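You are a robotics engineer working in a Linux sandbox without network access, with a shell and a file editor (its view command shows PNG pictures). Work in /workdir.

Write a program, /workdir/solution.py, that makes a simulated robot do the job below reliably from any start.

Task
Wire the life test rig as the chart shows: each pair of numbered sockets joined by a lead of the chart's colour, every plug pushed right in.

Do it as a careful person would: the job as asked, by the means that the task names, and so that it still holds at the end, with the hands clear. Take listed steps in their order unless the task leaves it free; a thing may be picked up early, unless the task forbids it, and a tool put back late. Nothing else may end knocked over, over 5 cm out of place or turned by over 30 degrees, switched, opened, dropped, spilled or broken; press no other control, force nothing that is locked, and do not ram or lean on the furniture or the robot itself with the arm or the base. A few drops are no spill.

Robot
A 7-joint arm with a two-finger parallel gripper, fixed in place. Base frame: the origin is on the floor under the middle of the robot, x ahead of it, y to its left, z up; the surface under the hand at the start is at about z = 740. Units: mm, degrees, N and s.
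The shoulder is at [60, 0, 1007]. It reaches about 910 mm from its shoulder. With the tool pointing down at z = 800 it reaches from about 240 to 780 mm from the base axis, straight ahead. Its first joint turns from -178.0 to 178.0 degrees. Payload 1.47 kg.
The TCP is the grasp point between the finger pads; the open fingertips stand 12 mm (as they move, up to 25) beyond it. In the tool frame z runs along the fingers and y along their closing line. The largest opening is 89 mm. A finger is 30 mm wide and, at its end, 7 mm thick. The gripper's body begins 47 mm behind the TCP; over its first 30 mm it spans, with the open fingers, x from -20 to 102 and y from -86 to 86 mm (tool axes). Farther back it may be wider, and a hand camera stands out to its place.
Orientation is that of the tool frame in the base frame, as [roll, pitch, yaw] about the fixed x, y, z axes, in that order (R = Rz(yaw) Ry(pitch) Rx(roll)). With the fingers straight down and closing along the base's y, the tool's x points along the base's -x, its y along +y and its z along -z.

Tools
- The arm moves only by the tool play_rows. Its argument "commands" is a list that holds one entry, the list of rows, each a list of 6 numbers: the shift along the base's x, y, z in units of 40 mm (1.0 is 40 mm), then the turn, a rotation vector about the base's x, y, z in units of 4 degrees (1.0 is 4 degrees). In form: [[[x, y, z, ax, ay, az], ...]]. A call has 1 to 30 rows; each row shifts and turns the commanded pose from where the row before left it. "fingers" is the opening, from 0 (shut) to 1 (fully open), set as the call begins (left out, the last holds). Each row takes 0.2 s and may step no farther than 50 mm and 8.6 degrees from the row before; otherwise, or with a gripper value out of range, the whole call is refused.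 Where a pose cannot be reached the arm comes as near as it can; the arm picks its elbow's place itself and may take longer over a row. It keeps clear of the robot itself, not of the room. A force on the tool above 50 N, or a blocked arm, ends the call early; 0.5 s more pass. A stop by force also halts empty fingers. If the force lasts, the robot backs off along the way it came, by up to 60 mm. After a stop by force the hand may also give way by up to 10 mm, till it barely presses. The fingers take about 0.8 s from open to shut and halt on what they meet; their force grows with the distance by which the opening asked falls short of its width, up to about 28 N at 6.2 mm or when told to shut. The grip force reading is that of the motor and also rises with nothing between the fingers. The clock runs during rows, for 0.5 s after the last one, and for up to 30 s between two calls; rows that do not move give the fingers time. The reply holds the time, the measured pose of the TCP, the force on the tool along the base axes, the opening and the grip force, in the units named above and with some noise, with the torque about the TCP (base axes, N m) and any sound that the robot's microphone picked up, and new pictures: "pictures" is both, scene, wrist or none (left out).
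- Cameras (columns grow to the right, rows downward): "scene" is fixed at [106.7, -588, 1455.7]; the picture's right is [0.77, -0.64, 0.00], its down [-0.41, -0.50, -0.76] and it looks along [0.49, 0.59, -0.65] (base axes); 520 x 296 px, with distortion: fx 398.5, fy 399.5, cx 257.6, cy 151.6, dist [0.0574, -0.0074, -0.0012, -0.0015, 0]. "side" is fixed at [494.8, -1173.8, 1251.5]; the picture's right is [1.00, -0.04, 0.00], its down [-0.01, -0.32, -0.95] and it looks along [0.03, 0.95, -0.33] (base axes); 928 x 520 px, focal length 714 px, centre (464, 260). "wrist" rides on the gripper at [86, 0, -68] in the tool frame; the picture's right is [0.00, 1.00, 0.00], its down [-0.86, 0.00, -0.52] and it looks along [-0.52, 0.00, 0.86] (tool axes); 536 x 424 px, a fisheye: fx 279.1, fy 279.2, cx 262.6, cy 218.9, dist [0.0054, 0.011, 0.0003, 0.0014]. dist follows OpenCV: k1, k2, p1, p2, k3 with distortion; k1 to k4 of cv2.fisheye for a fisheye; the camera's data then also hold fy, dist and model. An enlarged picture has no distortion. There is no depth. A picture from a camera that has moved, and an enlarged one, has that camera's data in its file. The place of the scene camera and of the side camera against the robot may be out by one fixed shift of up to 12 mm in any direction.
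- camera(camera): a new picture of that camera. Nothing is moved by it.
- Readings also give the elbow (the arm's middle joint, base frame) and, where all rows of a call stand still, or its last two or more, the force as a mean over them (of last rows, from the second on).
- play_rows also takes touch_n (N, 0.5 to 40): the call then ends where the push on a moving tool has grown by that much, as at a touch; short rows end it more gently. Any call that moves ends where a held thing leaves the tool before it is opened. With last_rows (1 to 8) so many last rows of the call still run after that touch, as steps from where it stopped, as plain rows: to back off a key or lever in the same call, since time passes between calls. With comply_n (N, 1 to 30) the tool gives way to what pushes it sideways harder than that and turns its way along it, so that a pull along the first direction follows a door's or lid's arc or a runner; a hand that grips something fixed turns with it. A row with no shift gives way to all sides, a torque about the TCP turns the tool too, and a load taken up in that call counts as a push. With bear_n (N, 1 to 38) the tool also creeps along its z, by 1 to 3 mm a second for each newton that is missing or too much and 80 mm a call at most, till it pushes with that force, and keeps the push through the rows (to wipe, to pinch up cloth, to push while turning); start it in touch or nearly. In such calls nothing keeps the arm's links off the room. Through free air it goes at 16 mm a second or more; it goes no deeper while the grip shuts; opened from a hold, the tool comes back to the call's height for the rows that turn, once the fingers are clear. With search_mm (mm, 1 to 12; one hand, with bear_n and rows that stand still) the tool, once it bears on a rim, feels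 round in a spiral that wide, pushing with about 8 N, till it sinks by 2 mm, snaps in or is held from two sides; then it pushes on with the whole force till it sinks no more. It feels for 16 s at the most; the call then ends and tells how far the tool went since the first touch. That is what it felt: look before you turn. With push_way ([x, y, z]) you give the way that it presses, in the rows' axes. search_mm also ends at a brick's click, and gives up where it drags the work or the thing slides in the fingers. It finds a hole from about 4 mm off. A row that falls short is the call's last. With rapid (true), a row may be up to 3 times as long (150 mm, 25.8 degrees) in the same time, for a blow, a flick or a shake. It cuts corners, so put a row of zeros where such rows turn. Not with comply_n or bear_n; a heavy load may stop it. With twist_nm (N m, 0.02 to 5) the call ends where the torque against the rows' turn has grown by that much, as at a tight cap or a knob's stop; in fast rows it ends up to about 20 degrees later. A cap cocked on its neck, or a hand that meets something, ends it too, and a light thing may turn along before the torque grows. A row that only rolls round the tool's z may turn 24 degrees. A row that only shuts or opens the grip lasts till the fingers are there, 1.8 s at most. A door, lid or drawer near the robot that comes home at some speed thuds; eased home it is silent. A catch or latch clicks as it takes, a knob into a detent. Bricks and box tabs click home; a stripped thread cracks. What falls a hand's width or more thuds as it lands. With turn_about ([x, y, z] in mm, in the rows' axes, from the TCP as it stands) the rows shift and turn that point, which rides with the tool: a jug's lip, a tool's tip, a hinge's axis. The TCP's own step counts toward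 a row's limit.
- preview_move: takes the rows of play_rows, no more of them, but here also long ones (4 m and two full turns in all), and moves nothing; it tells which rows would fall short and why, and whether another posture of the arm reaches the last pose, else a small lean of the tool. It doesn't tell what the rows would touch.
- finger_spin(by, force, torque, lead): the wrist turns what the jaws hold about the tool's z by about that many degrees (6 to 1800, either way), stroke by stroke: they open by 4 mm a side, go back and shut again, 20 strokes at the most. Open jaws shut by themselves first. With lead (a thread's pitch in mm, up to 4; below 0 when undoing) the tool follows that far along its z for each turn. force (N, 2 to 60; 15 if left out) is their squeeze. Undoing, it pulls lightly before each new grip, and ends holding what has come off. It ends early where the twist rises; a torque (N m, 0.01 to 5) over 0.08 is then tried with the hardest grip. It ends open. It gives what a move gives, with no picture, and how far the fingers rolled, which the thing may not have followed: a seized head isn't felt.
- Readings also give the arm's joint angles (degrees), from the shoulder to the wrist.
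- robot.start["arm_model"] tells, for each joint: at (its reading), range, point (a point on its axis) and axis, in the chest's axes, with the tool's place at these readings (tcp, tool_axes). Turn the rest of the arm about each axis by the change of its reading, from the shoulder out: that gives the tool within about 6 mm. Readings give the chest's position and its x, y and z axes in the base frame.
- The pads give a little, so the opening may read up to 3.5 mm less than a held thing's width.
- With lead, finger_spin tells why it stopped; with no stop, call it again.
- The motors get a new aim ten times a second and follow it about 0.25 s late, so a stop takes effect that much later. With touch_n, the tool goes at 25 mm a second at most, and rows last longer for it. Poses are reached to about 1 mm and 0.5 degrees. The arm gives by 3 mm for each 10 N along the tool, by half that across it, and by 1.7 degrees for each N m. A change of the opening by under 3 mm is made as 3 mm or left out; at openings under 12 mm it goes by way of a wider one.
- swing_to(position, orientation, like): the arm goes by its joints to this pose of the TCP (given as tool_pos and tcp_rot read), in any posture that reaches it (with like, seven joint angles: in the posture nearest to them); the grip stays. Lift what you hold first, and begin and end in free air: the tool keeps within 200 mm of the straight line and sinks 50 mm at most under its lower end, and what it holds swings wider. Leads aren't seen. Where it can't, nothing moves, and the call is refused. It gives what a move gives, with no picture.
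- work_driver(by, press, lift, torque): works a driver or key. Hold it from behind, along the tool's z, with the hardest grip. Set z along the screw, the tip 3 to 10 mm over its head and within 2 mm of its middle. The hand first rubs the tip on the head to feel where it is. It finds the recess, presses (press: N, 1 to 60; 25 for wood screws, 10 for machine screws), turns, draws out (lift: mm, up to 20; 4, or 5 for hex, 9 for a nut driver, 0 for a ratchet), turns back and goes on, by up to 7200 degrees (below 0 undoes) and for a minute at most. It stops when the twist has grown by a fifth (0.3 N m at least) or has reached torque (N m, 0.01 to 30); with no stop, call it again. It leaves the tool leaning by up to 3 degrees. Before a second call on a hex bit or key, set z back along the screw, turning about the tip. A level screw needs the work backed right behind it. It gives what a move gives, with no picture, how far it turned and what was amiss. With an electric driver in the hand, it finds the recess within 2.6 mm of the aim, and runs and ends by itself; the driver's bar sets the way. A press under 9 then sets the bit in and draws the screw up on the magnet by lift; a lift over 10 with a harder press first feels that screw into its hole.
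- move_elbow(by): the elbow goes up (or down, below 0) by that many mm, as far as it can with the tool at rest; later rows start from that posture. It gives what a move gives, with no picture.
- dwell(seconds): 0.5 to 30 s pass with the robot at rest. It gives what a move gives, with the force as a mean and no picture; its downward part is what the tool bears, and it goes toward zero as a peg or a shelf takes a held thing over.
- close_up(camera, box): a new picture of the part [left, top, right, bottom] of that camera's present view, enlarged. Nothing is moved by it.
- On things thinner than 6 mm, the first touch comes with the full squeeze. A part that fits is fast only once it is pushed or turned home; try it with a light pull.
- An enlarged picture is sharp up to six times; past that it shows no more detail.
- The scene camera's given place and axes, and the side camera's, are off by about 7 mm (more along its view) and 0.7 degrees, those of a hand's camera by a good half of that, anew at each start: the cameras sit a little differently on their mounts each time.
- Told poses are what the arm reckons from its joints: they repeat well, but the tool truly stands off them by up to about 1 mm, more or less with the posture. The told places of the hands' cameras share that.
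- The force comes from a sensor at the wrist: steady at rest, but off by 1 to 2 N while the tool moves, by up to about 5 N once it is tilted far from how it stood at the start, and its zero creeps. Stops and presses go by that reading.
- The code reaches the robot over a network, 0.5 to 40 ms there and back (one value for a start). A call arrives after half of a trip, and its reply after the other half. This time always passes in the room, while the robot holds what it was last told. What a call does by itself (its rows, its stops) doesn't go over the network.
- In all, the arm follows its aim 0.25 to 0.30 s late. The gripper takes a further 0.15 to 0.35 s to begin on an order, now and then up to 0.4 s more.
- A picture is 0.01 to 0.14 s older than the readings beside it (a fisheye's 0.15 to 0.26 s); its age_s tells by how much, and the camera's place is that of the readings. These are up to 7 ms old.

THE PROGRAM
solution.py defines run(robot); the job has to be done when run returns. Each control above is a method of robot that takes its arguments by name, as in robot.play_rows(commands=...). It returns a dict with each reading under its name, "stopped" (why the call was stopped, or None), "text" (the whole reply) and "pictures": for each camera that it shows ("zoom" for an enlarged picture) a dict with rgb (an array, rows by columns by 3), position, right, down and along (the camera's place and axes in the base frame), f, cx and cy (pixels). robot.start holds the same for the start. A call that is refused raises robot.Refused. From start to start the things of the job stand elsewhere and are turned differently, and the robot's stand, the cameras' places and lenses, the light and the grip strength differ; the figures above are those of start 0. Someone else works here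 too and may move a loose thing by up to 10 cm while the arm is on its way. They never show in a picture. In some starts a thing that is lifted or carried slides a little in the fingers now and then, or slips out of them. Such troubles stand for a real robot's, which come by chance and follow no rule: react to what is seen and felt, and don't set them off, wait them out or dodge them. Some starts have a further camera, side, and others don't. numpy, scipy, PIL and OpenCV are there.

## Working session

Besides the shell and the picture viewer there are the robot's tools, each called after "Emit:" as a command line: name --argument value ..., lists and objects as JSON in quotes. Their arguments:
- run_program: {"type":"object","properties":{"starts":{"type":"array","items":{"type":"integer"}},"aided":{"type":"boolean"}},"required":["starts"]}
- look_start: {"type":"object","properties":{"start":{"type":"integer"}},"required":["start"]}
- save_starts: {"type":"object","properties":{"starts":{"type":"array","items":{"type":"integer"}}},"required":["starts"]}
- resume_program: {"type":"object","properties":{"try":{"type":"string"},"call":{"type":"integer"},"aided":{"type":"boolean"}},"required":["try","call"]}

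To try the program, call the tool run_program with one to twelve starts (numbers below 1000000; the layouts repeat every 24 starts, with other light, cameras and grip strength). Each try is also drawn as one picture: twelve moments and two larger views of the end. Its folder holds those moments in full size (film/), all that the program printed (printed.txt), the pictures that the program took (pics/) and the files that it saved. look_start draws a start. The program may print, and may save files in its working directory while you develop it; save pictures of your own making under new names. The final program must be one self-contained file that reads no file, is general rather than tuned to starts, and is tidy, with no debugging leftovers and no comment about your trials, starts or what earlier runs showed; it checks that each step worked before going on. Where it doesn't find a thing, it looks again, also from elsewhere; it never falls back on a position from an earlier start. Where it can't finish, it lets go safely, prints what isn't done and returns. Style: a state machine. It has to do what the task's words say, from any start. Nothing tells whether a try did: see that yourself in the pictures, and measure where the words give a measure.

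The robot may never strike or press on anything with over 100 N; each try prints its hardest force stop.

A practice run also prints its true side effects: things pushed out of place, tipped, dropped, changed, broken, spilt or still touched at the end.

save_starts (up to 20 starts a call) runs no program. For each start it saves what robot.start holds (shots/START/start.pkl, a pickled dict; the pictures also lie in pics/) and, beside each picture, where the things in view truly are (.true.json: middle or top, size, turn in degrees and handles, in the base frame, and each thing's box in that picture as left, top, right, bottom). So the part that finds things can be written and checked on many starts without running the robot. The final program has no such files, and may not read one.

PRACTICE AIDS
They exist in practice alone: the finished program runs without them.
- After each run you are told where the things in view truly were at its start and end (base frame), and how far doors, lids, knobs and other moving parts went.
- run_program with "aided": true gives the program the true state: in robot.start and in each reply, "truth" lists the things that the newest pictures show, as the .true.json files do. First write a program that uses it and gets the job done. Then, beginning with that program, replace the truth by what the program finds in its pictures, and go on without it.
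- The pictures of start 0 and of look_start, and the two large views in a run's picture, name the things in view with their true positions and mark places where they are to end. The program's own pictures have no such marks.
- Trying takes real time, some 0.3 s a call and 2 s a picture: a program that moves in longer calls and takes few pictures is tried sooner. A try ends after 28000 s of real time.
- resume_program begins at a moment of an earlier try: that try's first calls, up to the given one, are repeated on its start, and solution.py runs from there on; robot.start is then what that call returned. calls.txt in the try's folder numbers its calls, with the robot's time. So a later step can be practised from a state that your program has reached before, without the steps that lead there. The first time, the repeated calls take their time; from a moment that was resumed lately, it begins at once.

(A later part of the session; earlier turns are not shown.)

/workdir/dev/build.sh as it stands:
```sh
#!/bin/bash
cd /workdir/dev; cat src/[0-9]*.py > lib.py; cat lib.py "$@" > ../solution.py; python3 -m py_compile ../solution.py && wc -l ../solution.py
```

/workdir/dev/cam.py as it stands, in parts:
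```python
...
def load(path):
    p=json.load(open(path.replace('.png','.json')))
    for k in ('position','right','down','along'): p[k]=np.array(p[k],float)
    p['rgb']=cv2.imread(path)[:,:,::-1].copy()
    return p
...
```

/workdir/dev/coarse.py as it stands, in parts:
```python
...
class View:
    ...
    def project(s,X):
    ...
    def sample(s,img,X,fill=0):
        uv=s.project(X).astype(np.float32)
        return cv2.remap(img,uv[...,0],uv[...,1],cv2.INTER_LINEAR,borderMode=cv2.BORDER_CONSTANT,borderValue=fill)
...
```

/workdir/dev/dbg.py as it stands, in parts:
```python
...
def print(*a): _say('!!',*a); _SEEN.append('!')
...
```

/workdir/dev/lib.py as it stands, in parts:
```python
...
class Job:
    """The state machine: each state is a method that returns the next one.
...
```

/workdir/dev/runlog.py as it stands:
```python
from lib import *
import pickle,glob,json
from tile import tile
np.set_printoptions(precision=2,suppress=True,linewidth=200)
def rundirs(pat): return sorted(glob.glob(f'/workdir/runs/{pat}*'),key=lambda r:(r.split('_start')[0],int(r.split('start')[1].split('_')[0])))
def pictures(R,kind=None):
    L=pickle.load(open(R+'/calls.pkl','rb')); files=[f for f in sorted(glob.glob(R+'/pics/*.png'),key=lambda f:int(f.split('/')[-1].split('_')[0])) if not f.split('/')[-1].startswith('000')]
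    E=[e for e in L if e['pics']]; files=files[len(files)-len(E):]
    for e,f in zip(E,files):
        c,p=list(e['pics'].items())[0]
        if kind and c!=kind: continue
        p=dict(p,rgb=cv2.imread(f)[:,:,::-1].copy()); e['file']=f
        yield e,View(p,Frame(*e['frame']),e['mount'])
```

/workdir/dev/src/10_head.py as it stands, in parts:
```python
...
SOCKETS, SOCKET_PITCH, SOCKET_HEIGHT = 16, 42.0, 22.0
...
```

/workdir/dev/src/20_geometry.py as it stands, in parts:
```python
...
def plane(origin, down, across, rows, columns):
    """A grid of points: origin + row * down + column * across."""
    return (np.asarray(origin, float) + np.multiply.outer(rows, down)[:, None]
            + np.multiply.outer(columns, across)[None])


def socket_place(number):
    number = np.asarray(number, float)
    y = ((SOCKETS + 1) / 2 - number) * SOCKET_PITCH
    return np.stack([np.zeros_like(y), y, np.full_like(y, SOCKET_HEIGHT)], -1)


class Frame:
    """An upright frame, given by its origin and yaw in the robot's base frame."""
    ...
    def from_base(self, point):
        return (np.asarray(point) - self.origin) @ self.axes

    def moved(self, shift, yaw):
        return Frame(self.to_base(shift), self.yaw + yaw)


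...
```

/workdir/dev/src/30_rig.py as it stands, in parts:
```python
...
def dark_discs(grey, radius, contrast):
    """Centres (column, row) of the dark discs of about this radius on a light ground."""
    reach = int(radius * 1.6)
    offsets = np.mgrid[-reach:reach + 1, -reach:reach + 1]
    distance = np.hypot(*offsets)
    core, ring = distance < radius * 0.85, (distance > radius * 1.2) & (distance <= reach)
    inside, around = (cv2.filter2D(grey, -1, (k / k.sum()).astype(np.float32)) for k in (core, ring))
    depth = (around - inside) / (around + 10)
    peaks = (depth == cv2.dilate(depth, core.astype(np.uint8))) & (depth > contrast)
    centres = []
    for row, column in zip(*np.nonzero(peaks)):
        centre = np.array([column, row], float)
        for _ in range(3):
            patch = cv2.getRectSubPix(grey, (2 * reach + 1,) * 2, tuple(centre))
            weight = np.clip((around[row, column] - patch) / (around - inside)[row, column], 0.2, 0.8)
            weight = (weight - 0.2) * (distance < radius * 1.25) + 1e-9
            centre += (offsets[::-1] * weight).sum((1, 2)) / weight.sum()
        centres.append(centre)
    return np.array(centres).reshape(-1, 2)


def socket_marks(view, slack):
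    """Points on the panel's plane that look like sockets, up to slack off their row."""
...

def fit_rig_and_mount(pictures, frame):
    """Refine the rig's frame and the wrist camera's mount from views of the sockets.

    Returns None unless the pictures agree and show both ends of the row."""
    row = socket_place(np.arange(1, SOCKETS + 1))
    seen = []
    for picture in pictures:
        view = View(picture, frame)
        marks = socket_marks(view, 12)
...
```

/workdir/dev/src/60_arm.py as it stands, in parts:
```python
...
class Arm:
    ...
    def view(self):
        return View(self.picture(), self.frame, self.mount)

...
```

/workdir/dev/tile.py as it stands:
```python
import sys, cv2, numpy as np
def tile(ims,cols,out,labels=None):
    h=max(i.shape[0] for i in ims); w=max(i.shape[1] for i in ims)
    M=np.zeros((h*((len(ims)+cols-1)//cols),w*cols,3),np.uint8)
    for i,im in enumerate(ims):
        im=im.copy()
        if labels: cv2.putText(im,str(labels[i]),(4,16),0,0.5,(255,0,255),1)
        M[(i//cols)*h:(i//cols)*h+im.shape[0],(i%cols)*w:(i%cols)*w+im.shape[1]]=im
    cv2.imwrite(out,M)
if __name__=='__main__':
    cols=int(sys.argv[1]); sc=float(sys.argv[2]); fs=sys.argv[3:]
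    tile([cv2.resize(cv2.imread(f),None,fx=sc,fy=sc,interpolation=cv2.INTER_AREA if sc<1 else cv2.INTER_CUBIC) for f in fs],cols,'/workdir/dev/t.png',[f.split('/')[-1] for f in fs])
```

Emit:
run_program --starts '[1,2,3,4,5,21]'

```text
start 1: the program ran to its end; ended at 916 s after 511 calls; force stops 0; side effects: none; picture: runs/021_start1/film.png
truly, at the start (base frame, mm): red test lead middle [577.0, 461.0, 743.0]; red plug middle [566.0, 359.0, 746.0], turned -173.0 degrees; red plug middle [612.0, 365.0, 746.0], turned -173.0 degrees; red test lead middle [658.0, -118.0, 743.0]; red plug middle [621.0, -23.0, 746.0], turned 8.0 degrees; red plug middle [667.0, -17.0, 746.0], turned 8.0 degrees; red test lead middle [608.0, -314.0, 743.0]; red plug middle [588.0, -216.0, 746.0], turned -5.0 degrees; red plug middle [634.0, -220.0, 746.0], turned -5.0 degrees; yellow test lead middle [704.0, 422.0, 743.0]; yellow plug middle [653.0, 333.0, 746.0], turned 163.0 degrees; yellow plug middle [697.0, 320.0, 746.0], turned 163.0 degrees; yellow test lead middle [587.0, -52.0, 747.0]; yellow plug middle [579.0, 48.0, 746.0], turned -11.0 degrees; yellow plug middle [625.0, 40.0, 747.0], turned -11.0 degrees; yellow test lead middle [697.0, -259.0, 743.0]
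truly, at the end (base frame, mm): red test lead middle [393.0, 53.0, 751.0]; red plug middle [448.0, 107.0, 762.0], turned -91.0 degrees; red plug middle [448.0, -19.0, 762.0], turned -90.0 degrees; red test lead middle [360.0, 232.0, 749.0]; red plug middle [449.0, 317.0, 762.0], turned -90.0 degrees; red plug middle [448.0, 149.0, 762.0], turned -91.0 degrees; red test lead middle [354.0, -127.0, 749.0]; red plug middle [447.0, -61.0, 762.0], turned -90.0 degrees; red plug middle [446.0, -187.0, 762.0], turned -91.0 degrees; yellow test lead middle [349.0, -187.0, 748.0]; yellow plug middle [445.0, -229.0, 762.0], turned -90.0 degrees; yellow plug middle [446.0, -145.0, 762.0], turned -90.0 degrees; yellow test lead middle [356.0, 125.0, 750.0]; yellow plug middle [449.0, 191.0, 762.0], turned -90.0 degrees; yellow plug middle [448.0, 65.0, 762.0], turned -90.0 degrees; yellow test lead middle [353.0, -40.0, 749.0]
home 16 {'push_home': 1} real 1007 s

start 2: the program ran to its end; ended at 928 s after 536 calls; force stops 0; side effects: none; picture: runs/021_start2/film.png
truly, at the start (base frame, mm): red test lead middle [579.0, 447.0, 743.0]; red plug middle [538.0, 354.0, 746.0], turned 169.0 degrees; red plug middle [583.0, 345.0, 746.0], turned 169.0 degrees; red test lead middle [759.0, -122.0, 743.0]; red plug middle [693.0, -50.0, 746.0], turned 38.0 degrees; red plug middle [729.0, -22.0, 746.0], turned 38.0 degrees; red test lead middle [602.0, -282.0, 743.0]; red plug middle [599.0, -180.0, 746.0], turned -11.0 degrees; red plug middle [644.0, -189.0, 746.0], turned -12.0 degrees; yellow test lead middle [682.0, 470.0, 743.0]; yellow plug middle [625.0, 386.0, 746.0], turned 159.0 degrees; yellow plug middle [667.0, 369.0, 746.0], turned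 159.0 degrees; yellow test lead middle [599.0, -113.0, 743.0]; yellow plug middle [595.0, -11.0, 746.0], turned -11.0 degrees; yellow plug middle [641.0, -19.0, 746.0], turned -11.0 degrees; yellow test lead middle [707.0, -310.0, 743.0]
truly, at the end (base frame, mm): red test lead middle [367.0, 186.0, 752.0]; red plug middle [419.0, 272.0, 762.0], turned -83.0 degrees; red plug middle [438.0, 105.0, 762.0], turned -83.0 degrees; red test lead middle [357.0, -4.0, 750.0]; red plug middle [444.0, 63.0, 762.0], turned -83.0 degrees; red plug middle [459.0, -62.0, 762.0], turned -83.0 degrees; red test lead middle [378.0, -178.0, 750.0]; red plug middle [464.0, -104.0, 762.0], turned -83.0 degrees; red plug middle [479.0, -229.0, 762.0], turned -83.0 degrees; yellow test lead middle [347.0, 70.0, 749.0]; yellow plug middle [448.0, 21.0, 762.0], turned -83.0 degrees; yellow plug middle [433.0, 146.0, 762.0], turned -83.0 degrees; yellow test lead middle [368.0, -95.0, 749.0]; yellow plug middle [454.0, -20.0, 762.0], turned -83.0 degrees; yellow plug middle [468.0, -145.0, 762.0], turned -83.0 degrees; yellow test lead middle [382.0, -238.0, 749.0]
home 16 {'push_home': 2} real 1018 s

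start 3: the program ran to its end; ended at 949 s after 497 calls; force stops 0; side effects: none; picture: runs/021_start3/film.png
truly, at the start (base frame, mm): red test lead middle [567.0, 423.0, 744.0]; red plug middle [580.0, 321.0, 746.0], turned -160.0 degrees; red plug middle [623.0, 339.0, 747.0], turned -160.0 degrees; red test lead middle [705.0, -141.0, 743.0]; red plug middle [687.0, -40.0, 746.0], turned -3.0 degrees; red plug middle [733.0, -43.0, 746.0], turned -3.0 degrees; red test lead middle [648.0, -309.0, 743.0]; red plug middle [607.0, -216.0, 746.0], turned 11.0 degrees; red plug middle [652.0, -207.0, 746.0], turned 11.0 degrees; yellow test lead middle [607.0, 354.0, 743.0]; yellow plug middle [611.0, 252.0, 746.0], turned -165.0 degrees; yellow plug middle [655.0, 264.0, 746.0], turned -165.0 degrees; yellow test lead middle [579.0, -144.0, 743.0]; yellow plug middle [587.0, -40.0, 746.0], turned -25.0 degrees; yellow plug middle [629.0, -60.0, 746.0], turned -25.0 degrees; yellow test lead middle [699.0, -370.0, 744.0]
truly, at the end (base frame, mm): red test lead middle [386.0, 168.0, 749.0]; red plug middle [448.0, 246.0, 762.0], turned -87.0 degrees; red plug middle [456.0, 78.0, 762.0], turned -87.0 degrees; red test lead middle [375.0, -199.0, 750.0]; red plug middle [465.0, -132.0, 762.0], turned -87.0 degrees; red plug middle [473.0, -258.0, 762.0], turned -87.0 degrees; red test lead middle [367.0, -32.0, 750.0]; red plug middle [458.0, 36.0, 762.0], turned -87.0 degrees; red plug middle [463.0, -90.0, 762.0], turned -87.0 degrees; yellow test lead middle [362.0, 51.0, 751.0]; yellow plug middle [459.0, -6.0, 762.0], turned -87.0 degrees; yellow plug middle [454.0, 120.0, 762.0], turned -86.0 degrees; yellow test lead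 middle [377.0, -270.0, 748.0]; yellow plug middle [471.0, -216.0, 762.0], turned -87.0 degrees; yellow plug middle [474.0, -300.0, 762.0], turned -87.0 degrees; yellow test lead middle [371.0, -115.0, 750.0]
home 16 {'put_down': 1, 'recover': 1} real 1013 s

start 4: the program ran to its end; ended at 879 s after 492 calls; force stops 0; side effects: none; picture: runs/021_start4/film.png
truly, at the start (base frame, mm): red test lead middle [600.0, 362.0, 743.0]; red plug middle [603.0, 260.0, 746.0], turned -165.0 degrees; red plug middle [647.0, 271.0, 746.0], turned -165.0 degrees; red test lead middle [731.0, -181.0, 743.0]; red plug middle [679.0, -93.0, 746.0], turned 18.0 degrees; red plug middle [722.0, -79.0, 746.0], turned 18.0 degrees; red test lead middle [647.0, -328.0, 743.0]; red plug middle [580.0, -252.0, 746.0], turned 28.0 degrees; red plug middle [620.0, -230.0, 746.0], turned 28.0 degrees; yellow test lead middle [703.0, 404.0, 743.0]; yellow plug middle [701.0, 302.0, 746.0], turned -168.0 degrees; yellow plug middle [746.0, 312.0, 746.0], turned -168.0 degrees; yellow test lead middle [605.0, -158.0, 743.0]; yellow plug middle [593.0, -57.0, 746.0], turned -6.0 degrees; yellow plug middle [638.0, -62.0, 746.0], turned -6.0 degrees; yellow test lead middle [691.0, -344.0, 744.0]
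truly, at the end (base frame, mm): red test lead middle [390.0, 165.0, 752.0]; red plug middle [456.0, 242.0, 762.0], turned -90.0 degrees; red plug middle [455.0, 74.0, 762.0], turned -90.0 degrees; red test lead middle [360.0, -31.0, 749.0]; red plug middle [455.0, 32.0, 762.0], turned -90.0 degrees; red plug middle [454.0, -94.0, 762.0], turned -90.0 degrees; red test lead middle [361.0, -200.0, 750.0]; red plug middle [454.0, -136.0, 762.0], turned -90.0 degrees; red plug middle [455.0, -262.0, 762.0], turned -90.0 degrees; yellow test lead middle [362.0, 50.0, 749.0]; yellow plug middle [456.0, -10.0, 762.0], turned -90.0 degrees; yellow plug middle [456.0, 116.0, 762.0], turned -90.0 degrees; yellow test lead middle [361.0, -116.0, 749.0]; yellow plug middle [454.0, -52.0, 762.0], turned -90.0 degrees; yellow plug middle [455.0, -178.0, 762.0], turned -90.0 degrees; yellow test lead middle [357.0, -260.0, 749.0]
home 16 {'push_home': 1} real 952 s

start 5: the program ran to its end; ended at 316 s after 198 calls; force stops 0; side effects: none; picture: runs/021_start5/film.png
truly, at the start (base frame, mm): red test lead middle [633.0, 430.0, 743.0]; red plug middle [570.0, 350.0, 746.0], turned 154.0 degrees; red plug middle [611.0, 330.0, 746.0], turned 154.0 degrees; red test lead middle [721.0, -130.0, 743.0]; red plug middle [681.0, -44.0, 746.0], turned 22.0 degrees; red plug middle [723.0, -27.0, 746.0], turned 22.0 degrees; red test lead middle [652.0, -352.0, 743.0]; red plug middle [616.0, -257.0, 746.0], turned 8.0 degrees; red plug middle [661.0, -251.0, 746.0], turned 8.0 degrees; yellow test lead middle [704.0, 405.0, 743.0]; yellow plug middle [662.0, 312.0, 746.0], turned 169.0 degrees; yellow plug middle [707.0, 303.0, 746.0], turned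 169.0 degrees; yellow test lead middle [588.0, -155.0, 743.0]; yellow plug middle [580.0, -53.0, 746.0], turned -8.0 degrees; yellow plug middle [625.0, -60.0, 746.0], turned -8.0 degrees; yellow test lead middle [796.0, -272.0, 743.0]
truly, at the end (base frame, mm): red test lead middle [633.0, 430.0, 743.0]; red plug middle [570.0, 350.0, 746.0], turned 154.0 degrees; red plug middle [611.0, 330.0, 746.0], turned 154.0 degrees; red test lead middle [721.0, -130.0, 743.0]; red plug middle [681.0, -44.0, 746.0], turned 22.0 degrees; red plug middle [723.0, -27.0, 746.0], turned 22.0 degrees; red test lead middle [652.0, -352.0, 743.0]; red plug middle [616.0, -257.0, 746.0], turned 8.0 degrees; red plug middle [661.0, -251.0, 746.0], turned 8.0 degrees; yellow test lead middle [704.0, 405.0, 743.0]; yellow plug middle [662.0, 312.0, 746.0], turned 169.0 degrees; yellow plug middle [707.0, 303.0, 746.0], turned 169.0 degrees; yellow test lead middle [588.0, -155.0, 743.0]; yellow plug middle [580.0, -53.0, 746.0], turned -8.0 degrees; yellow plug middle [625.0, -60.0, 746.0], turned -8.0 degrees; yellow test lead middle [796.0, -272.0, 743.0]
home 0 {'recover': 10} real 211 s

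start 21: the program ran to its end; ended at 881 s after 467 calls; force stops 0; side effects: none; picture: runs/021_start21/film.png
truly, at the start (base frame, mm): red test lead middle [605.0, 522.0, 743.0]; red plug middle [564.0, 429.0, 746.0], turned 169.0 degrees; red plug middle [609.0, 420.0, 746.0], turned 169.0 degrees; red test lead middle [700.0, -59.0, 743.0]; red plug middle [692.0, 43.0, 746.0], turned -9.0 degrees; red plug middle [737.0, 36.0, 746.0], turned -9.0 degrees; red test lead middle [589.0, -210.0, 743.0]; red plug middle [597.0, -109.0, 746.0], turned -17.0 degrees; red plug middle [641.0, -123.0, 746.0], turned -17.0 degrees; yellow test lead middle [692.0, 476.0, 743.0]; yellow plug middle [712.0, 376.0, 746.0], turned -156.0 degrees; yellow plug middle [753.0, 394.0, 746.0], turned -156.0 degrees; yellow test lead middle [575.0, -18.0, 743.0]; yellow plug middle [580.0, 85.0, 746.0], turned -18.0 degrees; yellow plug middle [624.0, 70.0, 746.0], turned -18.0 degrees; yellow test lead middle [720.0, -267.0, 743.0]
truly, at the end (base frame, mm): red test lead middle [382.0, 269.0, 750.0]; red plug middle [446.0, 348.0, 762.0], turned -88.0 degrees; red plug middle [452.0, 180.0, 762.0], turned -87.0 degrees; red test lead middle [361.0, 71.0, 750.0]; red plug middle [453.0, 138.0, 762.0], turned -87.0 degrees; red plug middle [458.0, 13.0, 762.0], turned -88.0 degrees; red test lead middle [369.0, -97.0, 750.0]; red plug middle [460.0, -29.0, 762.0], turned -88.0 degrees; red plug middle [465.0, -155.0, 762.0], turned -88.0 degrees; yellow test lead middle [358.0, 153.0, 749.0]; yellow plug middle [454.0, 97.0, 762.0], turned -88.0 degrees; yellow plug middle [449.0, 222.0, 762.0], turned -88.0 degrees; yellow test lead middle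 [366.0, -15.0, 749.0]; yellow plug middle [456.0, 55.0, 762.0], turned -88.0 degrees; yellow plug middle [462.0, -71.0, 762.0], turned -88.0 degrees; yellow test lead middle [368.0, -157.0, 749.0]
home 16 {} real 942 s
```

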